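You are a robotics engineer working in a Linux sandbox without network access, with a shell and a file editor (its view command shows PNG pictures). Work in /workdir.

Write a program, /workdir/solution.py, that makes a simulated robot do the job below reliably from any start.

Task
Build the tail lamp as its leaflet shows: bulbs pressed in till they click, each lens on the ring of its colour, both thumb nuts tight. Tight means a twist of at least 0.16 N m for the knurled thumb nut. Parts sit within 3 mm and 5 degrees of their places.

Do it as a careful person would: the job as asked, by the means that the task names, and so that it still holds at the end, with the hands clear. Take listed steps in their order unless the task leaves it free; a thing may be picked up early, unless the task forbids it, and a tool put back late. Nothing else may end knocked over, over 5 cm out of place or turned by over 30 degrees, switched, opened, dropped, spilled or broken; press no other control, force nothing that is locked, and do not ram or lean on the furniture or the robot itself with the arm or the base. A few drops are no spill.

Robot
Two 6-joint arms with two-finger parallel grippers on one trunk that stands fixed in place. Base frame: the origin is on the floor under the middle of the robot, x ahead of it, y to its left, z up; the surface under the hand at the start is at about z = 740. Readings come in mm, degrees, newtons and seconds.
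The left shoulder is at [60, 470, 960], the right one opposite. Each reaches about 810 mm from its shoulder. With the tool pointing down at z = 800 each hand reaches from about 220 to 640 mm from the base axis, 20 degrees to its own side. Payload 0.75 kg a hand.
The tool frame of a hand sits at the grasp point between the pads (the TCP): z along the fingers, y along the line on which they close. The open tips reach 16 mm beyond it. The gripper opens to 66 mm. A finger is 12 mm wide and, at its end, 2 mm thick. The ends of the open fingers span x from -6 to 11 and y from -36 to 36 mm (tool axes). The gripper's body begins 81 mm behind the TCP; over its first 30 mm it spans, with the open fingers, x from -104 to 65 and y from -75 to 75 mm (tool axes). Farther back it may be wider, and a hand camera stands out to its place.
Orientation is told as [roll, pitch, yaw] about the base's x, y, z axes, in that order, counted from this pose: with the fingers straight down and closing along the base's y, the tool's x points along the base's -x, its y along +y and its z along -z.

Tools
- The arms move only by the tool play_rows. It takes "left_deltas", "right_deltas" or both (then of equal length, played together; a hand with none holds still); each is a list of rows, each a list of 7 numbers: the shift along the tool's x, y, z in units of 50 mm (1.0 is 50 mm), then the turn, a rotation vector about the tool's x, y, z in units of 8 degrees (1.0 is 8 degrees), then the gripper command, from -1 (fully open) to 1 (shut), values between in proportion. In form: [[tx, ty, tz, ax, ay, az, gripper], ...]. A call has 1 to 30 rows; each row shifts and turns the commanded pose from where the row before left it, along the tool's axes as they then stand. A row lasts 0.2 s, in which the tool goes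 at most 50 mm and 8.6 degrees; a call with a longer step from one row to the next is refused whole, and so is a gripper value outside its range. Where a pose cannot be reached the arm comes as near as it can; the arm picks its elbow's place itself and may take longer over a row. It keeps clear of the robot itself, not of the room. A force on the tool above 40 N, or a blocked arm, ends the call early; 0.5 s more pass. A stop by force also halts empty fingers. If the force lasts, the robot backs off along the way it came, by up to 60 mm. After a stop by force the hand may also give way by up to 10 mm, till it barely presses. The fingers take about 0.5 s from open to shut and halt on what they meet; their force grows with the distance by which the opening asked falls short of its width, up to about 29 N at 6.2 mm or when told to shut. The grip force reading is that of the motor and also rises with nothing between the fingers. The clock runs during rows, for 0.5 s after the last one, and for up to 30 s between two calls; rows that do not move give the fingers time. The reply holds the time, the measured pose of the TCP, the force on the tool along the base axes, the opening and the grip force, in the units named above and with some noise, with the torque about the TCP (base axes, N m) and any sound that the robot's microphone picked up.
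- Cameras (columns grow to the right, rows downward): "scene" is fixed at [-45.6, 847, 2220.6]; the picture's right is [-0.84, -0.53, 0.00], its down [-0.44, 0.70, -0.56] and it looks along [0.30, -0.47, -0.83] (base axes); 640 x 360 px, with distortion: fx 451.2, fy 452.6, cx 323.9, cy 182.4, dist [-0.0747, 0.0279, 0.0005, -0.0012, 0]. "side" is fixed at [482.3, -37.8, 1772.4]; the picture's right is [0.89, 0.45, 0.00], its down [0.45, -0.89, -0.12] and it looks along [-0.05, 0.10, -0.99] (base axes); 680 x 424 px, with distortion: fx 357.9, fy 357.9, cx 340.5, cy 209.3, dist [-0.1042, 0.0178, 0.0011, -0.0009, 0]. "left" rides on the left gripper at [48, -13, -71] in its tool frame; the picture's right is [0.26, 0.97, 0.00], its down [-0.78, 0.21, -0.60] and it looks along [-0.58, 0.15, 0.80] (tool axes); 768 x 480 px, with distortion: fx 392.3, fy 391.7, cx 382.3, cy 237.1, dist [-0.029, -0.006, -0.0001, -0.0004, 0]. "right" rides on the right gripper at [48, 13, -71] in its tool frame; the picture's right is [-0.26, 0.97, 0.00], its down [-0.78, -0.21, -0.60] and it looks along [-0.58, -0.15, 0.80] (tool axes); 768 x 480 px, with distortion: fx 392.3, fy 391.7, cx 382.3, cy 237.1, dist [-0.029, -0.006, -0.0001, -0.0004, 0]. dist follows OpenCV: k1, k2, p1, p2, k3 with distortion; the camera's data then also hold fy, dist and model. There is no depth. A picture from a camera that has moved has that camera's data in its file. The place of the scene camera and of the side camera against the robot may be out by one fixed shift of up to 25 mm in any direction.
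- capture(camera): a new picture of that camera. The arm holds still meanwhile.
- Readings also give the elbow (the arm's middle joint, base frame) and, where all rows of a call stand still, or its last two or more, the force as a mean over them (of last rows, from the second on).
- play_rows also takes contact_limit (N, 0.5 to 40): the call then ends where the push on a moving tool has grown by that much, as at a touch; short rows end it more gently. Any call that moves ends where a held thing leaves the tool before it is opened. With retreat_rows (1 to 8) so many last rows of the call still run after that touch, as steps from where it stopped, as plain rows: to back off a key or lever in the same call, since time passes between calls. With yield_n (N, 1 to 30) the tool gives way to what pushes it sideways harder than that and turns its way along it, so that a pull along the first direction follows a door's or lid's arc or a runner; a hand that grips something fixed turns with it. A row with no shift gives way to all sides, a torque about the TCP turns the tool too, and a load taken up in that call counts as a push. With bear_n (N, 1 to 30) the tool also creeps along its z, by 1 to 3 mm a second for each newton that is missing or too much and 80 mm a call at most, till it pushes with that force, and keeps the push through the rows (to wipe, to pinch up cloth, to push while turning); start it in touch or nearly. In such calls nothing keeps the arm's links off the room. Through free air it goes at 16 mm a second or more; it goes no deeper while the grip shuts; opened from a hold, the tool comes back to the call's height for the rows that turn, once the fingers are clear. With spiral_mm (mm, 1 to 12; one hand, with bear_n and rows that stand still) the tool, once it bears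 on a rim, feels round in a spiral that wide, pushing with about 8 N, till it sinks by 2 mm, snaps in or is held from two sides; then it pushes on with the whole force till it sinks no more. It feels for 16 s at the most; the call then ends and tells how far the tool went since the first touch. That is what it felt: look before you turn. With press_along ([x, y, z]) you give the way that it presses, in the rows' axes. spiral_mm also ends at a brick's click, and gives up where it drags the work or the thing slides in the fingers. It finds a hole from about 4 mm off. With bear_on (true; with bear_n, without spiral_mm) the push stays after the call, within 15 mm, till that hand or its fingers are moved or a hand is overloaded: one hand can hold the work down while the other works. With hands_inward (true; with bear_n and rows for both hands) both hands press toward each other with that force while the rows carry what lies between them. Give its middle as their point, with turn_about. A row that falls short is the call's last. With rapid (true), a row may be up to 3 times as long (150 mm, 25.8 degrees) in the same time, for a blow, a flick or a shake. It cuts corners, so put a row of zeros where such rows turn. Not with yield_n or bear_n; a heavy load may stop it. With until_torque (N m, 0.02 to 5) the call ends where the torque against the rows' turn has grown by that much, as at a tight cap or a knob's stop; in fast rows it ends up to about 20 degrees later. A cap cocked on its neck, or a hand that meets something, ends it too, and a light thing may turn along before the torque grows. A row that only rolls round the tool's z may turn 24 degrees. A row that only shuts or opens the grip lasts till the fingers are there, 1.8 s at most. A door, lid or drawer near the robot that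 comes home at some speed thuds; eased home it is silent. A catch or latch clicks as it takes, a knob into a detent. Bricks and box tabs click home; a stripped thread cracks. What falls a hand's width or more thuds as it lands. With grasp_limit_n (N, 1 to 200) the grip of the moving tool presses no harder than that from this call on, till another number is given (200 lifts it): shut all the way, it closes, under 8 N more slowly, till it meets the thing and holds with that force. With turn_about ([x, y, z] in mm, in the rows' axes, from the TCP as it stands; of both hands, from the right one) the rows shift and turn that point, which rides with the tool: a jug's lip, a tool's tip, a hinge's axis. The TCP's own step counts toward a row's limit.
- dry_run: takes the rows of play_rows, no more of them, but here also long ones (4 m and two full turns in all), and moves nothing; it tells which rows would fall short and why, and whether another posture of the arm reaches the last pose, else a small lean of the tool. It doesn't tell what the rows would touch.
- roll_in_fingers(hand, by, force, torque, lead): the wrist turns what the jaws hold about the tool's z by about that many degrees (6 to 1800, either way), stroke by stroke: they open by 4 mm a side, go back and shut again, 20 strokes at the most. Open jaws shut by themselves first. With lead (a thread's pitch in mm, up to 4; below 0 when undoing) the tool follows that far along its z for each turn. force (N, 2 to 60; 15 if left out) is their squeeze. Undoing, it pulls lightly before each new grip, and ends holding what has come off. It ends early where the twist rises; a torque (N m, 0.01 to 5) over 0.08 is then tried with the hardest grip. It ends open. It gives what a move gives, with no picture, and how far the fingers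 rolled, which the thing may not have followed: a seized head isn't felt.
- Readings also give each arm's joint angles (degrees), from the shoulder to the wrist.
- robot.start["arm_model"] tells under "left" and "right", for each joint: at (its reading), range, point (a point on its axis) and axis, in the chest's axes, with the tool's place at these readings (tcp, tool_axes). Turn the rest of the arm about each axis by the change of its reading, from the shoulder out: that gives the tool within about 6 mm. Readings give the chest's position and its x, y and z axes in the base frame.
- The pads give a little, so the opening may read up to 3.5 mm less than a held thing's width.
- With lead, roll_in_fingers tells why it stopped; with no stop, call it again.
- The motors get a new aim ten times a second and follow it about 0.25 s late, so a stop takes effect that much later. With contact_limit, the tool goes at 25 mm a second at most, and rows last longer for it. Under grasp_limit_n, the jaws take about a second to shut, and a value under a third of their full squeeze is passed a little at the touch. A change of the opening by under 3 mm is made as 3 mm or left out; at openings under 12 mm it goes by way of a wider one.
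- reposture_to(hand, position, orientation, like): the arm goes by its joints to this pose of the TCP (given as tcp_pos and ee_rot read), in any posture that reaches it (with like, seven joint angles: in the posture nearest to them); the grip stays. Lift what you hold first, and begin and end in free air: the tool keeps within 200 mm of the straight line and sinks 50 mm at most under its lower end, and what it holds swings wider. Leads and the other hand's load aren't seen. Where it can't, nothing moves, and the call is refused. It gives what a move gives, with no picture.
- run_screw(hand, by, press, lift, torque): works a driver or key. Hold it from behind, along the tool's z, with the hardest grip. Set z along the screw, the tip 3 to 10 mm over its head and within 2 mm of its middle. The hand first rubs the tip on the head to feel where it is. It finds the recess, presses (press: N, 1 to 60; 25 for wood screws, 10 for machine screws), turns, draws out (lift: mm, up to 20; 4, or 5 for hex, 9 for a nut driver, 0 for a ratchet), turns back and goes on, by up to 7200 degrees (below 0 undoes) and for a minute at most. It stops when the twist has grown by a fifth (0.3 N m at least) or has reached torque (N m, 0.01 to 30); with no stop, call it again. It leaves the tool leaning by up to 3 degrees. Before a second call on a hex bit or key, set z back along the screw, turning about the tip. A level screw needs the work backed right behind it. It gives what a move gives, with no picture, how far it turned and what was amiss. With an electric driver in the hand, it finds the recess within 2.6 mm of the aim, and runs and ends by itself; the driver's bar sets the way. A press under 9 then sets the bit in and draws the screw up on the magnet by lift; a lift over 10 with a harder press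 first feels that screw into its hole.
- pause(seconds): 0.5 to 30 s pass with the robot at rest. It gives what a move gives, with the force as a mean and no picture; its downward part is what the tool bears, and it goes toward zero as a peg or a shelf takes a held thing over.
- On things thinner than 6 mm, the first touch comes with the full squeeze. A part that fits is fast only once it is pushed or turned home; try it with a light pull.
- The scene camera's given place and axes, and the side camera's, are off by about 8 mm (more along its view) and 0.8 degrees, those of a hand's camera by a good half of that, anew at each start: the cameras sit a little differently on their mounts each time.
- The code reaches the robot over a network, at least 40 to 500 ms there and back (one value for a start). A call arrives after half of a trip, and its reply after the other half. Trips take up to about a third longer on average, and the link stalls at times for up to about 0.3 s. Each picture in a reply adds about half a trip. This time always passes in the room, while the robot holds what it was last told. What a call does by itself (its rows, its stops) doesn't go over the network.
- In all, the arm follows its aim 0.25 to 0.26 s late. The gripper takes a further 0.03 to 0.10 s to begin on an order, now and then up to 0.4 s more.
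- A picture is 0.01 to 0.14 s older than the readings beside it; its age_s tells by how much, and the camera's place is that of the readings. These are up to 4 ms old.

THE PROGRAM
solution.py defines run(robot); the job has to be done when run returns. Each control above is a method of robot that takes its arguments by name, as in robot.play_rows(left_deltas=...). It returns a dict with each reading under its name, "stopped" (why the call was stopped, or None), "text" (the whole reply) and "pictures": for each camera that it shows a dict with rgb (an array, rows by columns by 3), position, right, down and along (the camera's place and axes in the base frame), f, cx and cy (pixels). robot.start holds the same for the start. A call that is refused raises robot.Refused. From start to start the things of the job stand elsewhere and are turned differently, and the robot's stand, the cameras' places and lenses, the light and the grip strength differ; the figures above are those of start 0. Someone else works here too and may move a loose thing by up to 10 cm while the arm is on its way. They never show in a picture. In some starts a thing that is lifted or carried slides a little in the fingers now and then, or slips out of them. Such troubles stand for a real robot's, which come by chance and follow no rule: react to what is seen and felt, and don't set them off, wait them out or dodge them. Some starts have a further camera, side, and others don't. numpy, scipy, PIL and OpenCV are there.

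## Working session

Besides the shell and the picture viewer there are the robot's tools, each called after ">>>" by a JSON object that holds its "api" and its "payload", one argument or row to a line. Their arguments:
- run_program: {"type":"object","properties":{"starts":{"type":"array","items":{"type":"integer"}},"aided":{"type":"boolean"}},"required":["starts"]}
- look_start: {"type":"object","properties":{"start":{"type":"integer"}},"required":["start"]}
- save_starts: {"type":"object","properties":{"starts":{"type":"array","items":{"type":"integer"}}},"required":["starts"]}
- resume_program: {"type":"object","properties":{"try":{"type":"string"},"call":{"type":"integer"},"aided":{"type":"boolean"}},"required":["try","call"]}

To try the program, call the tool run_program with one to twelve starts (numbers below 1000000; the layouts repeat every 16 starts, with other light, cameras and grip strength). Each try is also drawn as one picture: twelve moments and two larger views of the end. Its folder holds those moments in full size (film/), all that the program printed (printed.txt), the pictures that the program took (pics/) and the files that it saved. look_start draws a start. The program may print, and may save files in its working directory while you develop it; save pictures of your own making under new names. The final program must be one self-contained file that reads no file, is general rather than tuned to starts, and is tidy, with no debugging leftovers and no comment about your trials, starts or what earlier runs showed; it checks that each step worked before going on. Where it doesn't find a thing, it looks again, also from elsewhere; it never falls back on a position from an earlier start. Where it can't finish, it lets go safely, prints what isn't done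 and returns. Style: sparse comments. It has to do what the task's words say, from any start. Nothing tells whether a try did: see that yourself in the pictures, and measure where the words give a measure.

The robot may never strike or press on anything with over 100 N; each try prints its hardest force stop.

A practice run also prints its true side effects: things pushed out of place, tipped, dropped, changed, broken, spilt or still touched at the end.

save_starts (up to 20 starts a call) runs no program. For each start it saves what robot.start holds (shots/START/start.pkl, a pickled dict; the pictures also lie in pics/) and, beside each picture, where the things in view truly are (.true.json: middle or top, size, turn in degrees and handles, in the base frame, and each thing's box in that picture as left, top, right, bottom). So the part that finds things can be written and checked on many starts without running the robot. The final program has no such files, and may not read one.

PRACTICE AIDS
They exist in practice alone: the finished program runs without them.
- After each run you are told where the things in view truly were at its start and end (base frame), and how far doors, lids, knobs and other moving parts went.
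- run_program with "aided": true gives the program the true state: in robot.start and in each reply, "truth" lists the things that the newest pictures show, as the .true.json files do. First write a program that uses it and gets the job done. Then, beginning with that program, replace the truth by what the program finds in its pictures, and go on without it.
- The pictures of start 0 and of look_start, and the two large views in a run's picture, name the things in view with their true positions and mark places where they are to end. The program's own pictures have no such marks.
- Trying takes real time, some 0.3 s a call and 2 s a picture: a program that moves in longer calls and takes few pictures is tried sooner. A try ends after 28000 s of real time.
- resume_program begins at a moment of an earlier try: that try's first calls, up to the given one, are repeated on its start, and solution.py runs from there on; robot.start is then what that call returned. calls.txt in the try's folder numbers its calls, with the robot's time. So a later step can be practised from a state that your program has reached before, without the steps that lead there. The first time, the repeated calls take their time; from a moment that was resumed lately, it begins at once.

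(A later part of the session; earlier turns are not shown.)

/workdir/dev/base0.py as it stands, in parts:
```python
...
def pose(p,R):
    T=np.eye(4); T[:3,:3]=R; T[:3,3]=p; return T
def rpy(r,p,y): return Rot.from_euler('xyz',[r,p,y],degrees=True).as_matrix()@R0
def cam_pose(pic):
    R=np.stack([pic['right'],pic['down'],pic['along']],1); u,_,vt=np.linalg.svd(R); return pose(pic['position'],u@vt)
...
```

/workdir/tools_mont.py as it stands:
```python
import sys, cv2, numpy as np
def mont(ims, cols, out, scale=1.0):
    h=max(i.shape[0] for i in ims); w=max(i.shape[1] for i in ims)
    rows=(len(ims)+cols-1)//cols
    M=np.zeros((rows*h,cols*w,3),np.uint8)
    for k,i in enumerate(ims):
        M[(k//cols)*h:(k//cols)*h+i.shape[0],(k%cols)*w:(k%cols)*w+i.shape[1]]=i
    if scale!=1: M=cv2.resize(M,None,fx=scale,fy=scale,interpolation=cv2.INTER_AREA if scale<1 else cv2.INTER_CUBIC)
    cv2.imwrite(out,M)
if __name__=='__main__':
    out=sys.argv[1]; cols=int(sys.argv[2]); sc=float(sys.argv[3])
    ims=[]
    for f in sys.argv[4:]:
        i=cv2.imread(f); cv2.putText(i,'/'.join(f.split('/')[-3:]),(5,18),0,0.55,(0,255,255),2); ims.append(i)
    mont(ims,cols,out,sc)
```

>>> {"api": "run_program", "payload": {
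  "starts": [13]
}}

```text
start 13: the program ran to its end; ended at 58 s after 50 calls; force stops 0; side effects: none; picture: runs/003_start13/film.png
truly, at the start (base frame, mm): tail lamp housing middle [392.0, 103.0, 757.0], turned -84.0 degrees; lamp reflector middle [260.0, 329.0, 750.0], turned 178.0 degrees; orange lens middle [509.0, -132.0, 765.0], turned 26.0 degrees; lamp reflector middle [414.0, 318.0, 750.0], turned 107.0 degrees; red lens middle [406.0, -120.0, 765.0], turned 155.0 degrees; lamp reflector middle [391.0, 405.0, 750.0], turned 37.0 degrees; white lens middle [348.0, -254.0, 765.0], turned 4.0 degrees; chrome bezel middle [505.0, 110.0, 752.0], turned -85.0 degrees; wedge bulb middle [217.0, 410.0, 750.0], turned 2.0 degrees; wedge bulb middle [330.0, -146.0, 750.0], turned -115.0 degrees; wedge bulb middle [327.0, 384.0, 750.0], turned 93.0 degrees; knurled thumb nut middle [273.0, -176.0, 747.0], turned -148.0 degrees; knurled thumb nut middle [274.0, 78.0, 747.0], turned 179.0 degrees; tail lamp leaflet middle [644.0, 230.0, 873.0], turned -85.0 degrees
truly, at the end (base frame, mm): tail lamp housing middle [392.0, 103.0, 757.0], turned -84.0 degrees; lamp reflector middle [260.0, 329.0, 750.0], turned 178.0 degrees; orange lens middle [509.0, -132.0, 765.0], turned 26.0 degrees; lamp reflector middle [414.0, 318.0, 750.0], turned 107.0 degrees; red lens middle [406.0, -120.0, 765.0], turned 155.0 degrees; lamp reflector middle [391.0, 405.0, 750.0], turned 37.0 degrees; white lens middle [416.0, -259.0, 765.0], turned 4.0 degrees; chrome bezel middle [505.0, 110.0, 752.0], turned -85.0 degrees; wedge bulb middle [217.0, 410.0, 750.0], turned 2.0 degrees; wedge bulb middle [330.0, -146.0, 750.0], turned -115.0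 degrees; wedge bulb middle [327.0, 384.0, 750.0], turned 93.0 degrees; knurled thumb nut middle [273.0, -176.0, 747.0], turned -148.0 degrees; knurled thumb nut middle [274.0, 78.0, 747.0], turned 179.0 degrees; dirty filter middle [455.0, -412.0, 762.0], turned -82.0 degrees; wing nut middle [442.0, -589.0, 873.0], turned -85.0 degrees; air cleaner lid middle [447.0, -649.0, 866.0], turned -85.0 degrees
leaf [ 386.  135. 1025.] [ 386.1  135.  1029.6] [-0.7, -24.9, 0.3] [54.0, 10.6, 0.0, 85.8, -20.9, 69.3, 59.1]
leaf [ 545.  293. 1041.] [ 543.   294.1 1040.2] [-0.4, -24.5, 0.4] [23.6, 15.4, 0.0, 76.8, -10.3, 65.4, 26.4]
leaf [ 561.  143. 1041.] [ 560.3  140.6 1043.5] [-0.3, -24.5, -0.3] [38.1, 40.7, 0.0, 34.5, -14.6, 85.0, 36.5]
leaf [491. 293. 921.] [490.5 290.9 913.4] [-0.1, -23.7, 0.4] [27.1, 13.7, 0.0, 104.4, -16.0, 41.7, 37.4]
leaf [501. 143. 921.] [498.  139.7 921.9] [-0.3, -24.6, -0.1] [42.9, 29.0, 0.0, 78.4, -19.7, 55.5, 51.4]
house [ 367.   96. 1001.] [368.2  97.  988.7] [1.2, 0.5, -0.2] [50.6, 26.9, 0.0, 65.5, -0.3, 89.0, 50.4]
sock [381. 165. 817.] [381.5 164.6 822.1] [-0.4, -0.7, 0.1] [43.6, 28.6, 0.0, 96.6, -0.2, 54.1, 43.8]
stud [374. 229. 817.] [369.3 228.8 811.6] [0.4, 0.5, 0.1] [37.9, 23.1, 0.0, 109.1, 0.0, 48.5, 38.0]
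sock30 [349. 164. 802.] [352.2 160.2 806.9] [-1.0, -30.2, 0.6] [58.0, 23.2, 0.0, 117.6, -51.6, 32.4, 101.2]
stud30 [342. 228. 802.] [343.2 227.4 797.9] [0.4, -29.6, 0.0] [52.9, 17.9, 0.0, 130.5, -62.5, 26.6, 108.8]
bezel [442. 104. 964.] [440.8 102.8 964. ] [0.1, -10.1, -0.2] [46.7, 31.1, 0.0, 63.8, -7.5, 78.3, 47.6]
bezel [468. 191. 824.] [468.1 188.2 826.5] [-0.6, -20.1, 0.3] [39.5, 29.3, 0.0, 97.2, -19.6, 39.2, 53.4]
refl [379. 394. 826.] [378.8 392.  820.1] [-0.6, 0.3, 0.0] [13.3, 12.8, 0.0, 124.2, 1.0, 43.2, 12.5]
refl [347. 394. 798.] [352.9 392.1 801. ] [-0.3, -24.8, 0.7] [20.5, 6.2, 0.0, 147.8, -73.0, 8.9, 92.2]
bulb [322. 376. 802.] [325.5 372.4 809. ] [-0.8, 4.7, -0.2] [18.6, 10.4, 0.0, 131.6, 3.3, 42.3, 15.9]
bulb [293. 375. 787.] [299.1 369.9 796.5] [-1.0, -25.1, 0.8] [32.3, 2.8, 0.0, 155.9, -92.6, 12.6, 123.1]
nut [266.  74. 802.] [273.2  74.  814.4] [-2.1, 3.9, -29.9] [60.0, 32.1, 0.0, 92.2, 4.5, 58.2, 27.6]
nut [240.  87. 787.] [247.7  86.4 794.9] [-2.1, -25.5, -28.6] [71.0, 23.1, 0.0, 119.3, -43.2, 22.6, 80.0]
rack [257. 193. 842.] [265.4 194.1 848.7] [0.7, 5.1, -0.2] [51.3, 13.1, 0.0, 116.6, 4.4, 54.3, 48.3]
rack [208. 217. 825.] [217.8 215.3 840. ] [-2.3, -26.0, -28.4] [67.7, -2.4, 0.0, 146.4, -46.3, 19.9, 80.5]
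lens [ 332. -241.  881.] [ 329.5 -242.4  882.1] [0.2, 0.3, 0.0] [40.0, 8.5, 0.0, 115.1, 0.4, 56.5, 39.7]
lens [ 291. -243.  845.] [ 294.  -241.6  846.4] [0.4, -30.0, -0.4] [59.5, 3.8, 0.0, 138.1, -52.3, 32.9, 103.4]
lens [ 352. -139.  845.] [ 350.  -140.6  845.8] [-0.1, -30.1, 29.9] [54.0, 15.3, 0.0, 120.5, -36.7, 20.2, 56.1]
```

```bash
cd /workdir; cat > dev/lm.py <<'E'
import sys,pickle,cv2,numpy as np
sys.path.insert(0,'/workdir')
from tools_mont import mont
# usage: lm.py log out cols scale idx... [rot]
log=pickle.load(open(sys.argv[1],'rb')); ims=[]
rot='rot' in sys.argv
for i in sys.argv[5:]:
    if i=='rot': continue
    e=log[int(i)]; im=e['pic']['rgb'][:,:,::-1].copy()
    if rot: im=im[::-1,::-1].copy()
    cv2.putText(im,f"{i} {e['tag']}",(5,18),0,0.55,(0,255,255),2); ims.append(im)
mont(ims,int(sys.argv[3]),sys.argv[2],float(sys.argv[4]))
E
python3 dev/lm.py runs/003_start13/log.pkl tmp/a.png 2 1.2 1 2 3 4 rot; python3 dev/lm.py runs/003_start13/log.pkl tmp/b.png 2 1.2 5 6 7 8 9 10
```

```text
(no output)
```

View /workdir/tmp/a.png

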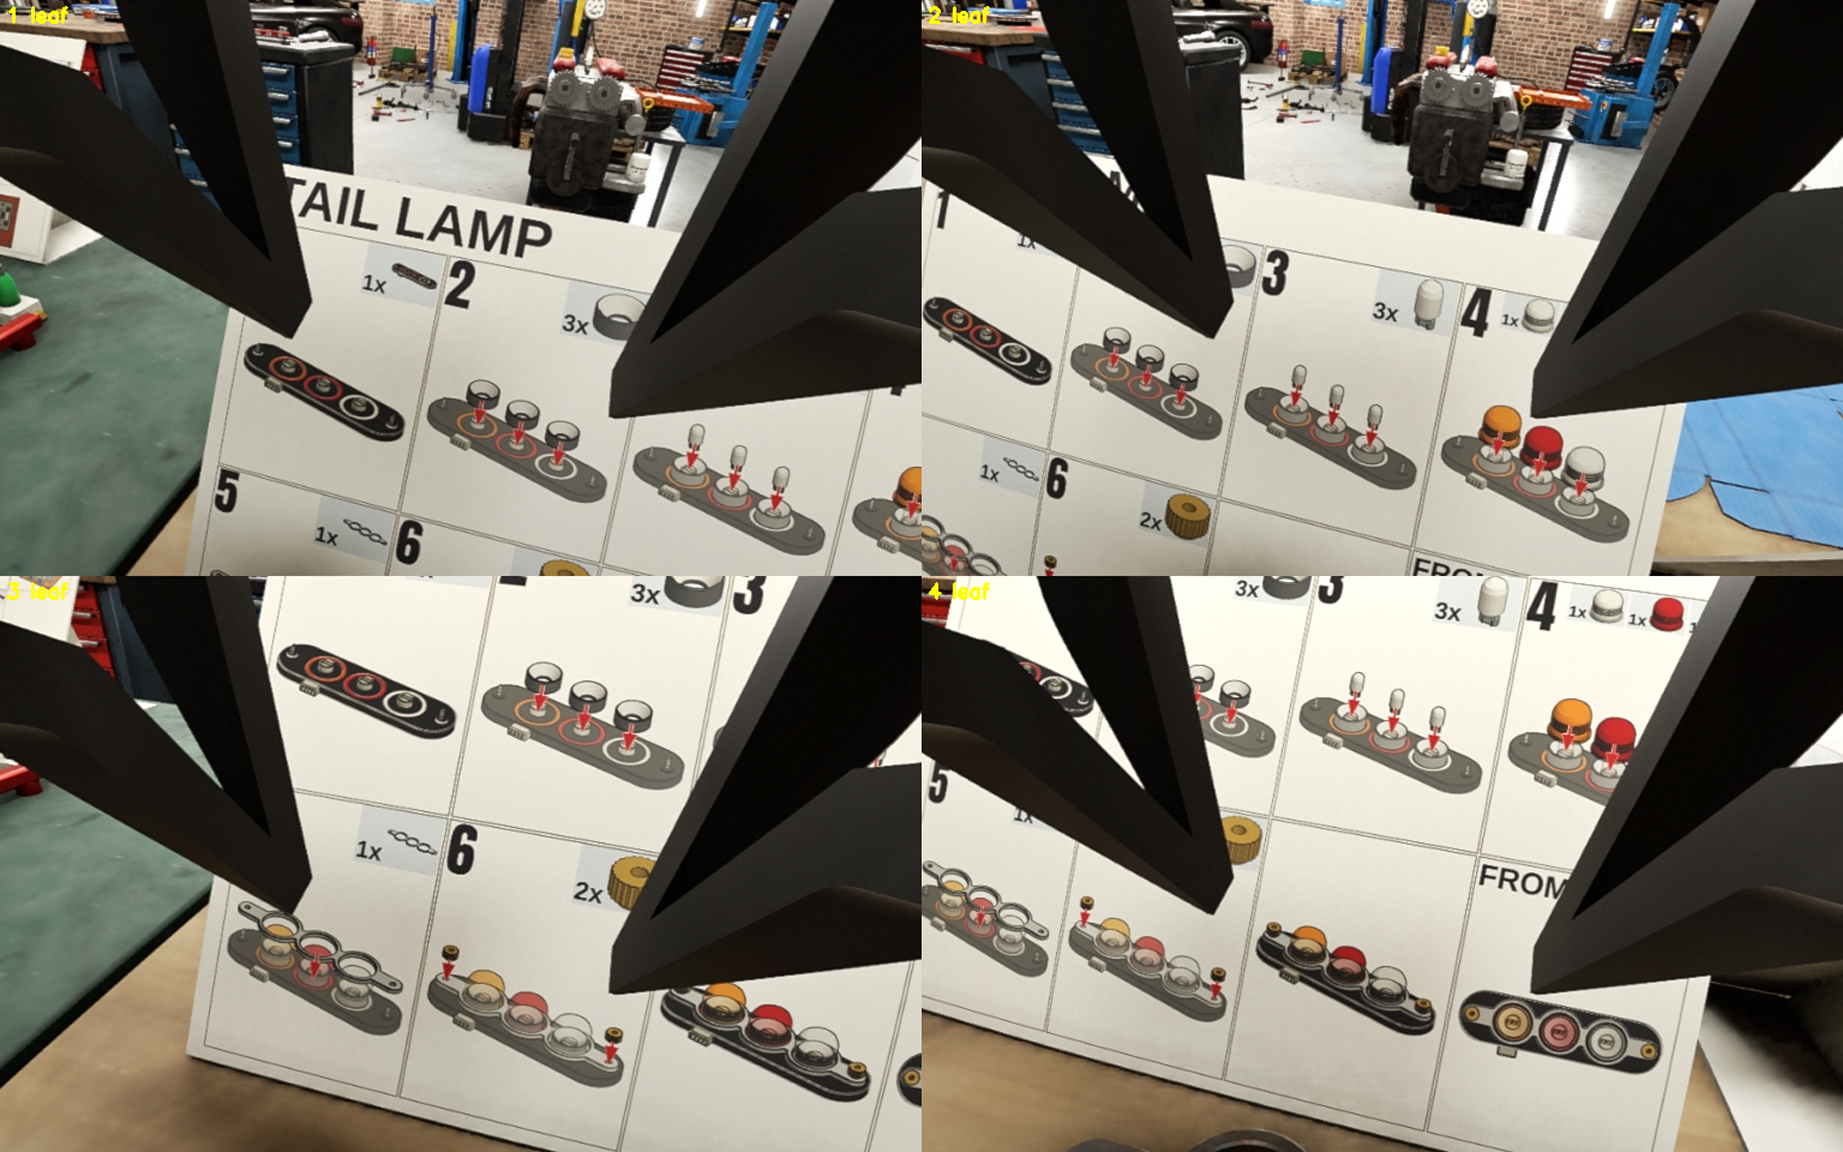

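View /workdir/tmp/b.png

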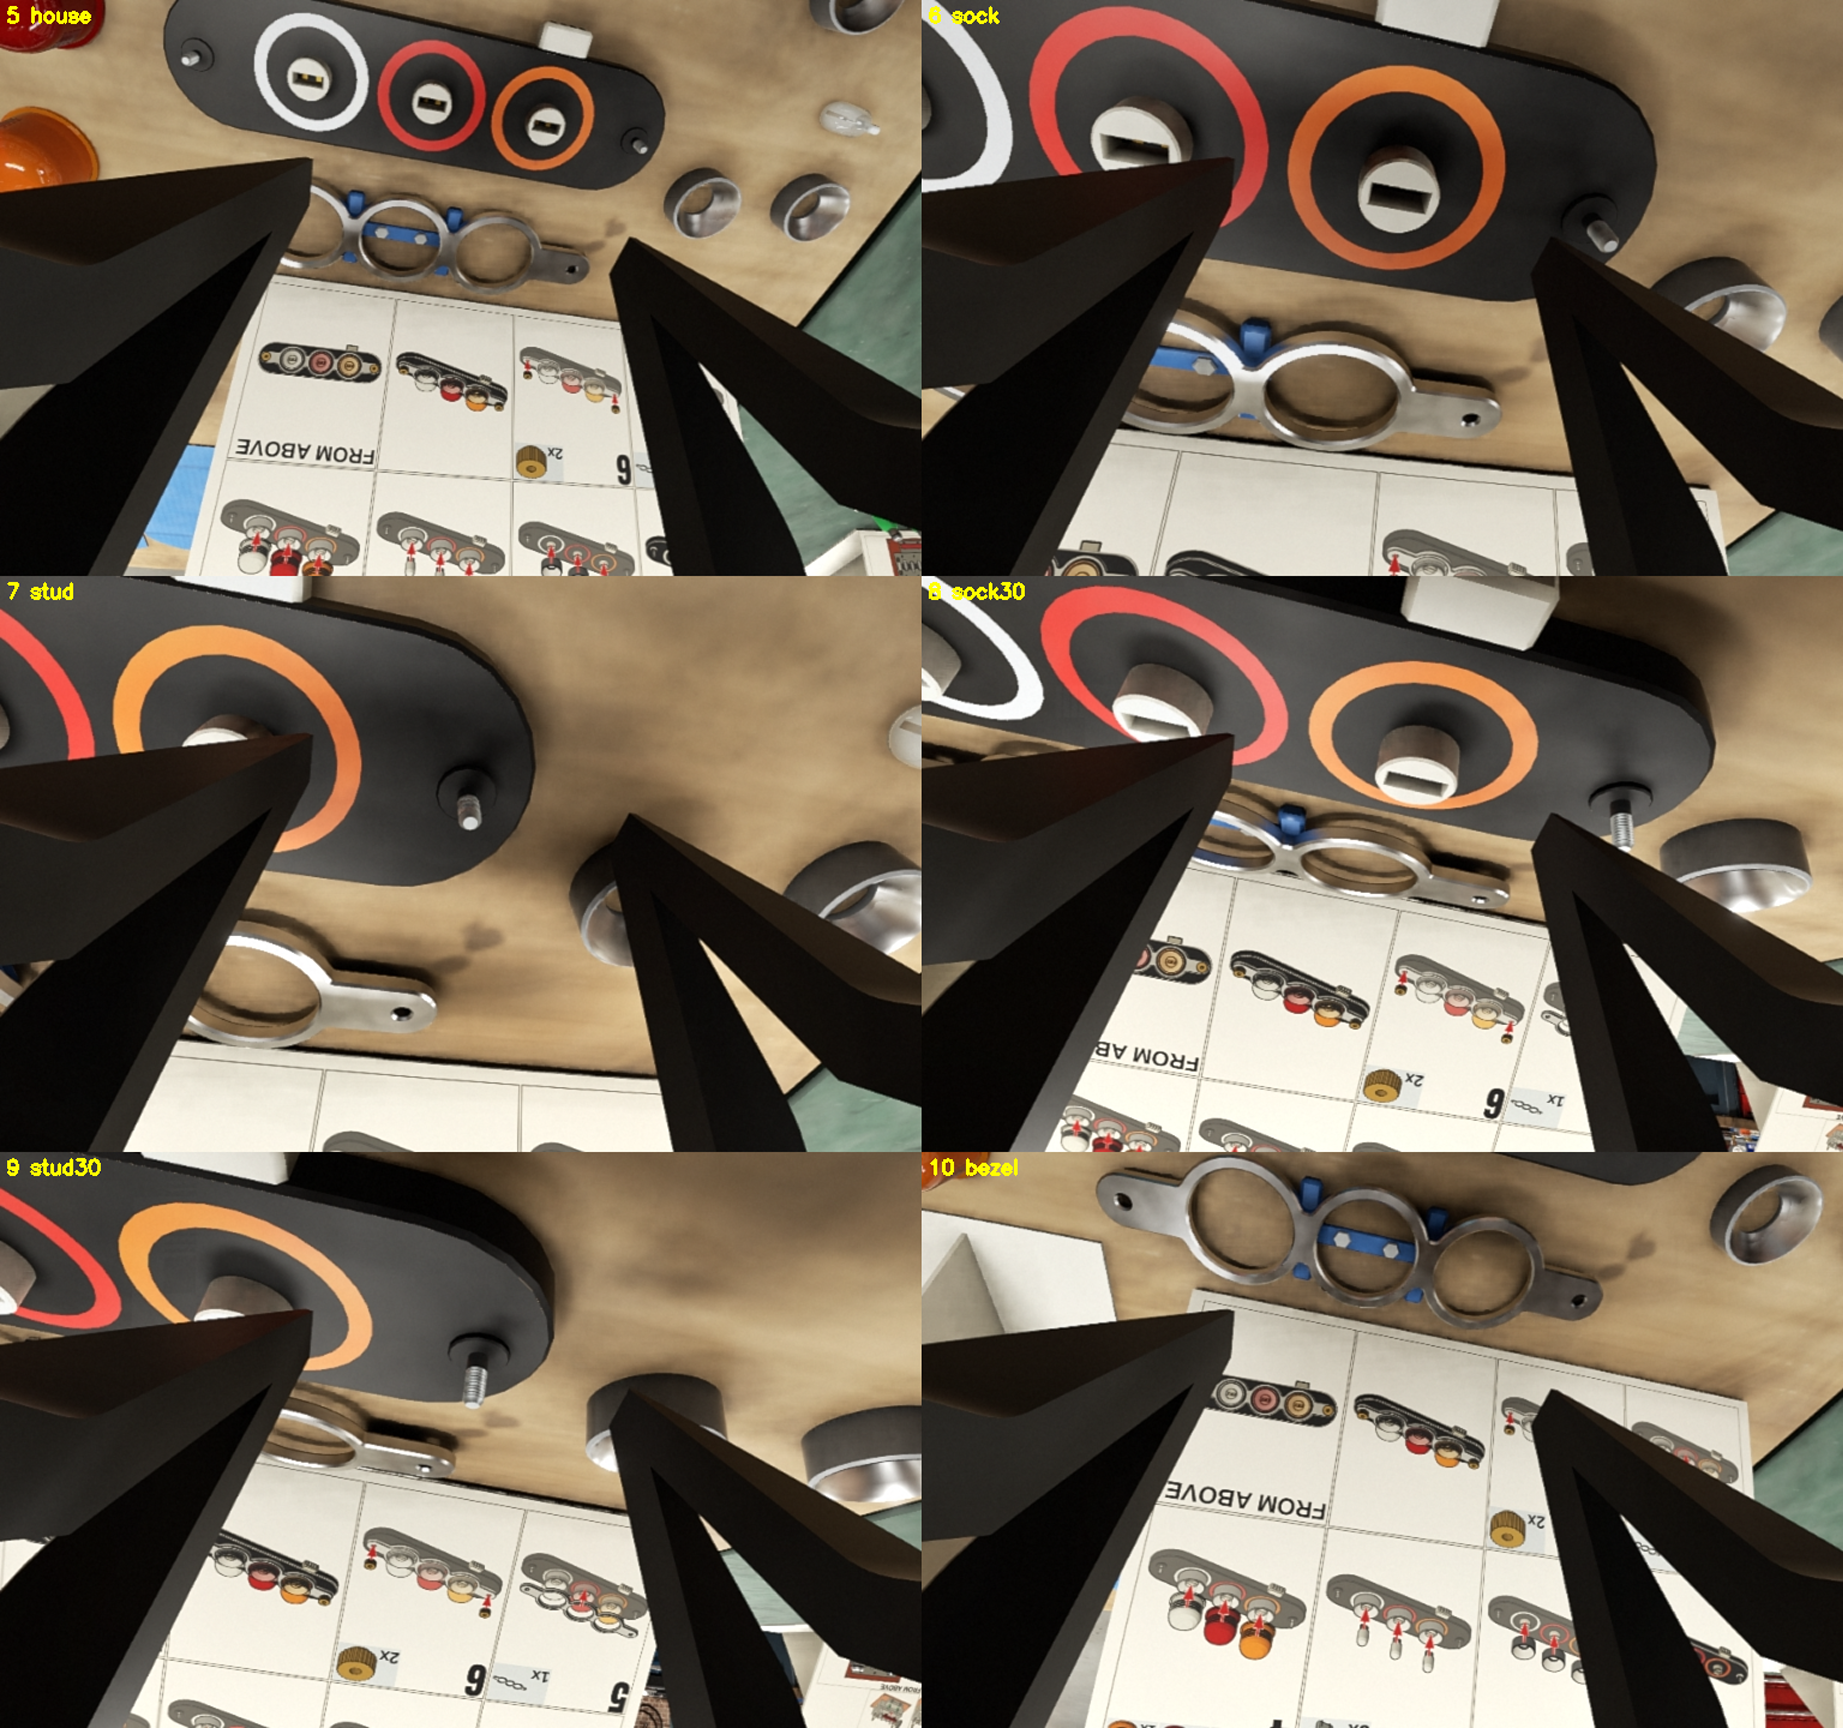

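```bash
cd /workdir; python3 dev/lm.py runs/003_start13/log.pkl tmp/a.png 2 1.2 11 12 13 14 15 16;  python3 dev/lm.py runs/003_start13/log.pkl tmp/b.png 2 1.2 17 18 19 21 22 23
```

```text
(no output)
```

View /workdir/tmp/a.png

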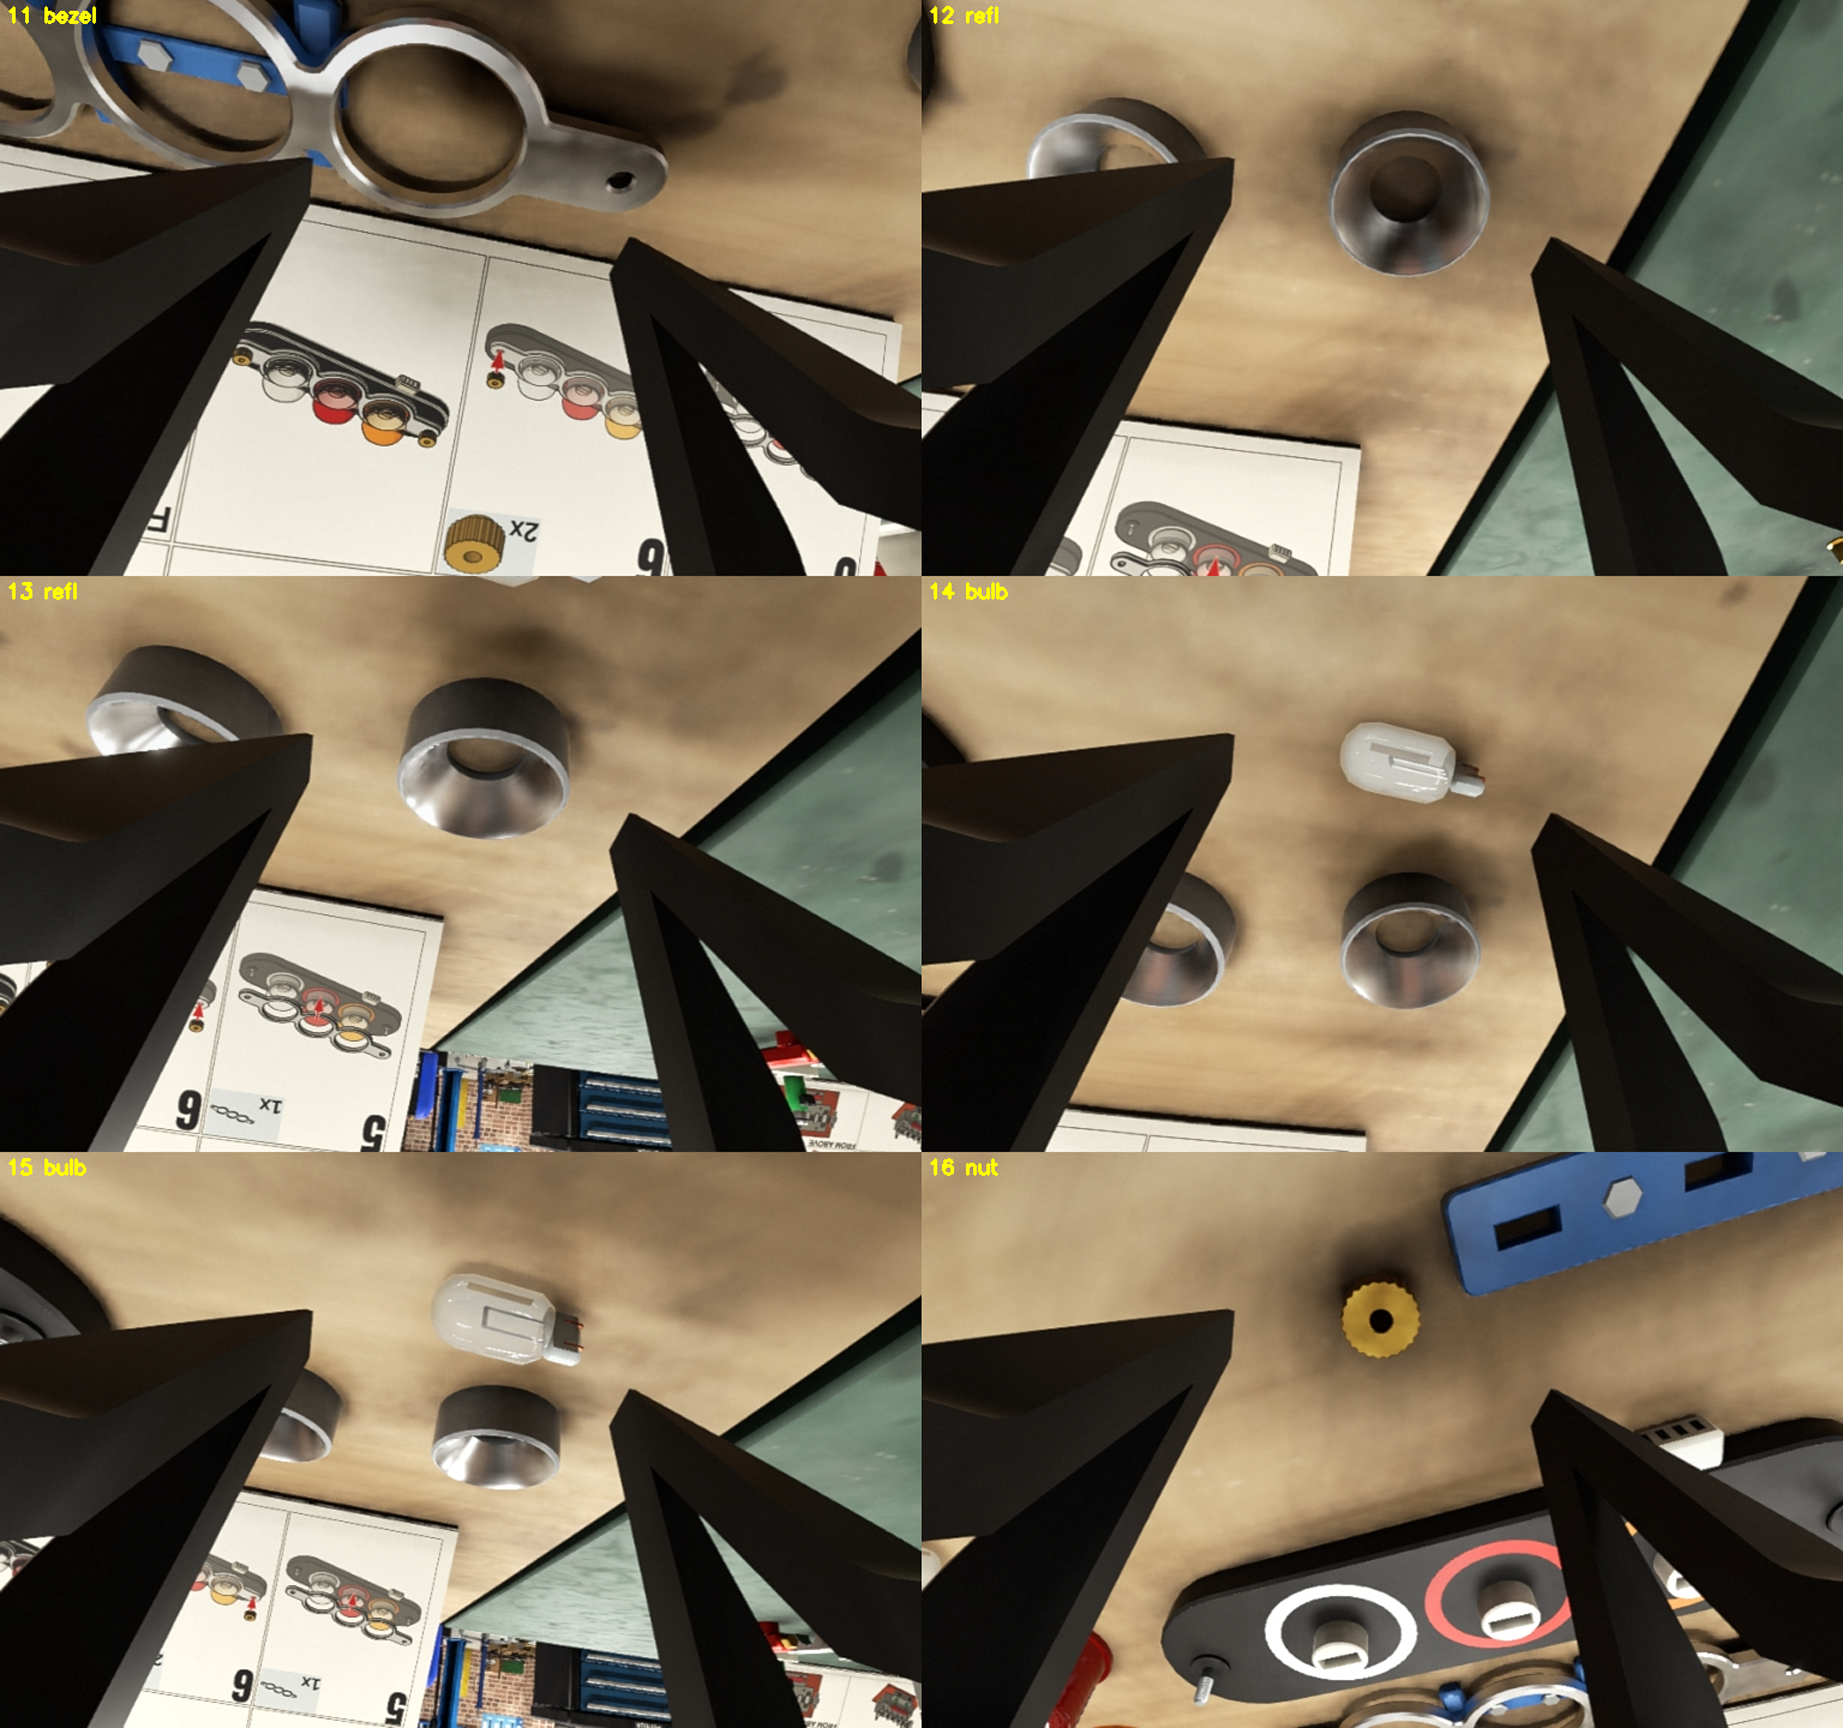

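View /workdir/tmp/b.png

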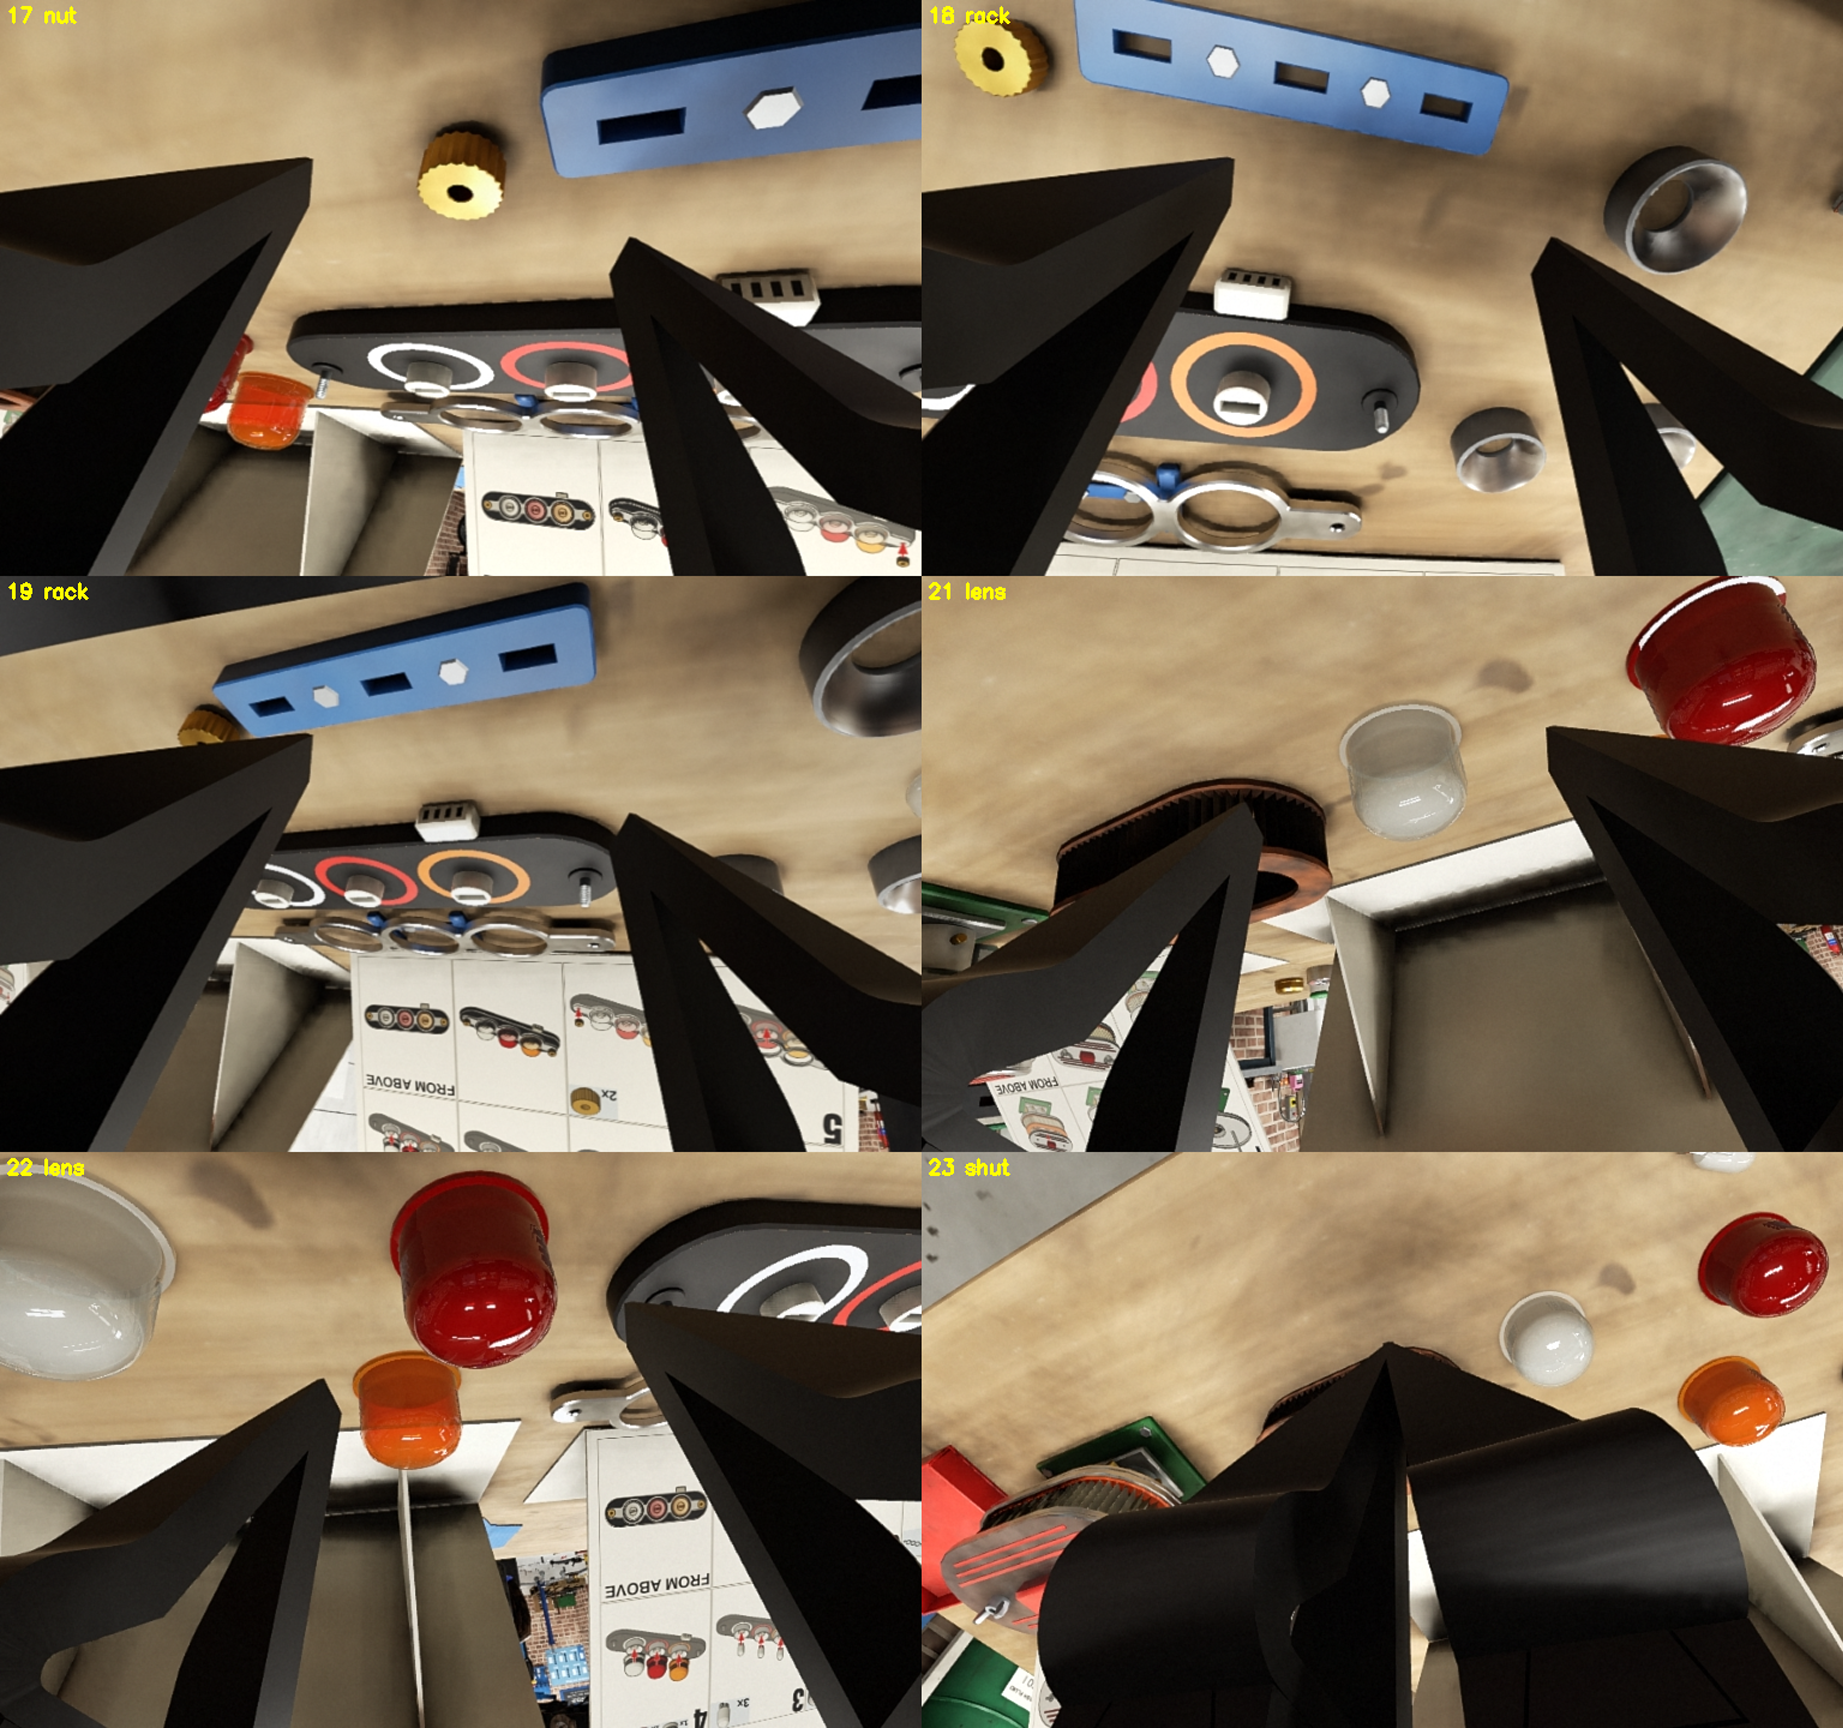

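```bash
cd /workdir; python3 - <<'E'
import sys; sys.path.insert(0,'dev')
from base0 import *
from tools_mont import mont
np.set_printoptions(precision=2,suppress=True,linewidth=200)
ims=[]
for side in ('left','right'):
  for s in range(16):
    d=pickle.load(open(f'shots/{s}/start.pkl','rb'))
    T=pose(d[side+'_tcp_pos'],rpy(*d[side+'_ee_rot'])); p=d['pictures'][side]
    M=np.linalg.inv(T)@cam_pose(p)
    print(side,s,M[:3,3],Rot.from_matrix(M[:3,:3]).as_euler('xyz',degrees=True),p['f'],p['fy'],p['cx'],p['cy'],p['dist']*100,p['rgb'].shape,d[side+'_width'],d[side+'_ee_rot'])
    if side=='left': ims.append(p['rgb'][80:300,180:620,::-1].copy())
mont(ims,4,'tmp/a.png')
E
```

```text
left 0 [ 49.56 -12.42 -70.38] [-36.67  -0.04  75.15] 392.3 391.7 382.3 237.1 [-2.9  -0.6  -0.01 -0.04  0.  ] (480, 768, 3) 66.0 [0.3, 0.8, -0.1]
left 1 [ 49.34 -12.4  -70.13] [-36.77   0.05  75.12] 392.3 391.7 382.3 237.1 [-2.9  -0.6  -0.01 -0.04  0.  ] (480, 768, 3) 66.0 [0.7, 0.5, -0.3]
left 2 [ 49.57 -12.47 -70.17] [-36.63   0.04  75.23] 392.3 391.7 382.3 237.1 [-2.9  -0.6  -0.01 -0.04  0.  ] (480, 768, 3) 65.9 [0.9, 0.5, -0.2]
left 3 [ 49.39 -12.61 -70.25] [-36.75  -0.02  75.17] 392.3 391.7 382.3 237.1 [-2.9  -0.6  -0.01 -0.04  0.  ] (480, 768, 3) 66.0 [0.7, 0.6, -0.2]
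left 4 [ 49.49 -12.73 -70.32] [-36.55  -0.02  75.13] 392.3 391.7 382.3 237.1 [-2.9  -0.6  -0.01 -0.04  0.  ] (480, 768, 3) 65.9 [0.6, 0.6, -0.2]
left 5 [ 49.36 -12.52 -69.98] [-36.6    0.04  75.15] 392.3 391.7 382.3 237.1 [-2.9  -0.6  -0.01 -0.04  0.  ] (480, 768, 3) 66.0 [0.3, 0.8, -0.1]
left 6 [ 49.61 -12.54 -69.93] [-36.57  -0.07  75.14] 392.3 391.7 382.3 237.1 [-2.9  -0.6  -0.01 -0.04  0.  ] (480, 768, 3) 65.9 [0.6, 0.7, -0.2]
left 7 [ 49.34 -12.59 -70.14] [-36.62  -0.04  75.18] 392.3 391.7 382.3 237.1 [-2.9  -0.6  -0.01 -0.04  0.  ] (480, 768, 3) 66.0 [0.8, 0.4, -0.2]
left 8 [ 49.49 -12.59 -70.08] [-36.58   0.08  75.16] 392.3 391.7 382.3 237.1 [-2.9  -0.6  -0.01 -0.04  0.  ] (480, 768, 3) 66.0 [0.9, 0.5, -0.1]
left 9 [ 49.34 -12.59 -70.24] [-36.63   0.03  75.19] 392.3 391.7 382.3 237.1 [-2.9  -0.6  -0.01 -0.04  0.  ] (480, 768, 3) 66.1 [0.8, 0.4, -0.2]
left 10 [ 49.59 -12.54 -70.22] [-36.54  -0.    75.23] 392.3 391.7 382.3 237.1 [-2.9  -0.6  -0.01 -0.04  0.  ] (480, 768, 3) 66.0 [0.6, 0.6, -0.2]
left 11 [ 49.38 -12.67 -70.15] [-36.71  -0.03  75.21] 392.3 391.7 382.3 237.1 [-2.9  -0.6  -0.01 -0.04  0.  ] (480, 768, 3) 66.0 [0.5, 0.9, -0.1]
left 12 [ 49.34 -12.68 -70.26] [-36.55   0.02  75.11] 392.3 391.7 382.3 237.1 [-2.9  -0.6  -0.01 -0.04  0.  ] (480, 768, 3) 65.9 [0.8, 0.5, -0.3]
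left 13 [ 49.39 -12.94 -70.23] [-36.62  -0.07  75.11] 392.3 391.7 382.3 237.1 [-2.9  -0.6  -0.01 -0.04  0.  ] (480, 768, 3) 66.1 [0.6, 0.6, -0.2]
left 14 [ 49.39 -12.49 -70.37] [-36.61   0.01  75.21] 392.3 391.7 382.3 237.1 [-2.9  -0.6  -0.01 -0.04  0.  ] (480, 768, 3) 65.9 [0.8, 0.6, -0.2]
left 15 [ 49.39 -12.29 -70.07] [-36.72  -0.01  75.22] 392.3 391.7 382.3 237.1 [-2.9  -0.6  -0.01 -0.04  0.  ] (480, 768, 3) 65.9 [0.8, 0.6, -0.2]
right 0 [ 48.47  12.62 -71.41] [-36.63   0.07 104.83] 392.3 391.7 382.3 237.1 [-2.9  -0.6  -0.01 -0.04  0.  ] (480, 768, 3) 66.0 [-1.0, 0.5, 0.2]
right 1 [ 48.58  12.68 -71.66] [-36.71   0.09 104.85] 392.3 391.7 382.3 237.1 [-2.9  -0.6  -0.01 -0.04  0.  ] (480, 768, 3) 66.0 [-0.7, 0.6, 0.3]
right 2 [ 48.43  12.57 -71.7 ] [-36.64   0.02 104.89] 392.3 391.7 382.3 237.1 [-2.9  -0.6  -0.01 -0.04  0.  ] (480, 768, 3) 65.9 [-0.4, 0.7, 0.2]
right 3 [ 48.56  12.55 -71.66] [-36.72   0.06 104.83] 392.3 391.7 382.3 237.1 [-2.9  -0.6  -0.01 -0.04  0.  ] (480, 768, 3) 66.0 [-0.8, 0.5, 0.3]
right 4 [ 48.48  12.97 -71.67] [-36.58  -0.08 104.86] 392.3 391.7 382.3 237.1 [-2.9  -0.6  -0.01 -0.04  0.  ] (480, 768, 3) 65.9 [-0.8, 0.5, 0.2]
right 5 [ 48.68  12.77 -71.66] [-36.59  -0.02 104.89] 392.3 391.7 382.3 237.1 [-2.9  -0.6  -0.01 -0.04  0.  ] (480, 768, 3) 66.0 [-0.8, 0.5, 0.2]
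right 6 [ 48.21  12.61 -71.67] [-36.52  -0.03 104.79] 392.3 391.7 382.3 237.1 [-2.9  -0.6  -0.01 -0.04  0.  ] (480, 768, 3) 65.9 [-0.9, 0.4, 0.4]
right 7 [ 48.48  12.6  -71.34] [-36.61  -0.07 104.82] 392.3 391.7 382.3 237.1 [-2.9  -0.6  -0.01 -0.04  0.  ] (480, 768, 3) 66.0 [-0.7, 0.5, 0.2]
right 8 [ 48.21  12.46 -71.56] [-36.6    0.08 104.8 ] 392.3 391.7 382.3 237.1 [-2.9  -0.6  -0.01 -0.04  0.  ] (480, 768, 3) 66.0 [-0.4, 1.0, 0.2]
right 9 [ 48.58  12.55 -71.38] [-36.65  -0.03 104.93] 392.3 391.7 382.3 237.1 [-2.9  -0.6  -0.01 -0.04  0.  ] (480, 768, 3) 66.1 [-0.4, 0.6, 0.3]
right 10 [ 48.5   12.57 -71.58] [-36.59  -0.03 104.96] 392.3 391.7 382.3 237.1 [-2.9  -0.6  -0.01 -0.04  0.  ] (480, 768, 3) 66.0 [-0.8, 0.6, 0.2]
right 11 [ 48.58  12.25 -71.77] [-36.75  -0.   104.83] 392.3 391.7 382.3 237.1 [-2.9  -0.6  -0.01 -0.04  0.  ] (480, 768, 3) 66.0 [-0.8, 0.6, 0.3]
right 12 [ 48.51  12.57 -71.59] [-36.57  -0.06 104.79] 392.3 391.7 382.3 237.1 [-2.9  -0.6  -0.01 -0.04  0.  ] (480, 768, 3) 65.9 [-0.4, 0.6, 0.2]
right 13 [ 48.46  12.68 -71.64] [-36.67  -0.02 104.73] 392.3 391.7 382.3 237.1 [-2.9  -0.6  -0.01 -0.04  0.  ] (480, 768, 3) 66.1 [-0.7, 0.5, 0.3]
right 14 [ 48.16  12.66 -71.56] [-36.61  -0.02 104.93] 392.3 391.7 382.3 237.1 [-2.9  -0.6  -0.01 -0.04  0.  ] (480, 768, 3) 65.9 [-0.7, 0.6, 0.4]
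right 15 [ 48.66  12.34 -71.44] [-36.75   0.05 104.83] 392.3 391.7 382.3 237.1 [-2.9  -0.6  -0.01 -0.04  0.  ] (480, 768, 3) 65.9 [-0.5, 0.8, 0.2]
```

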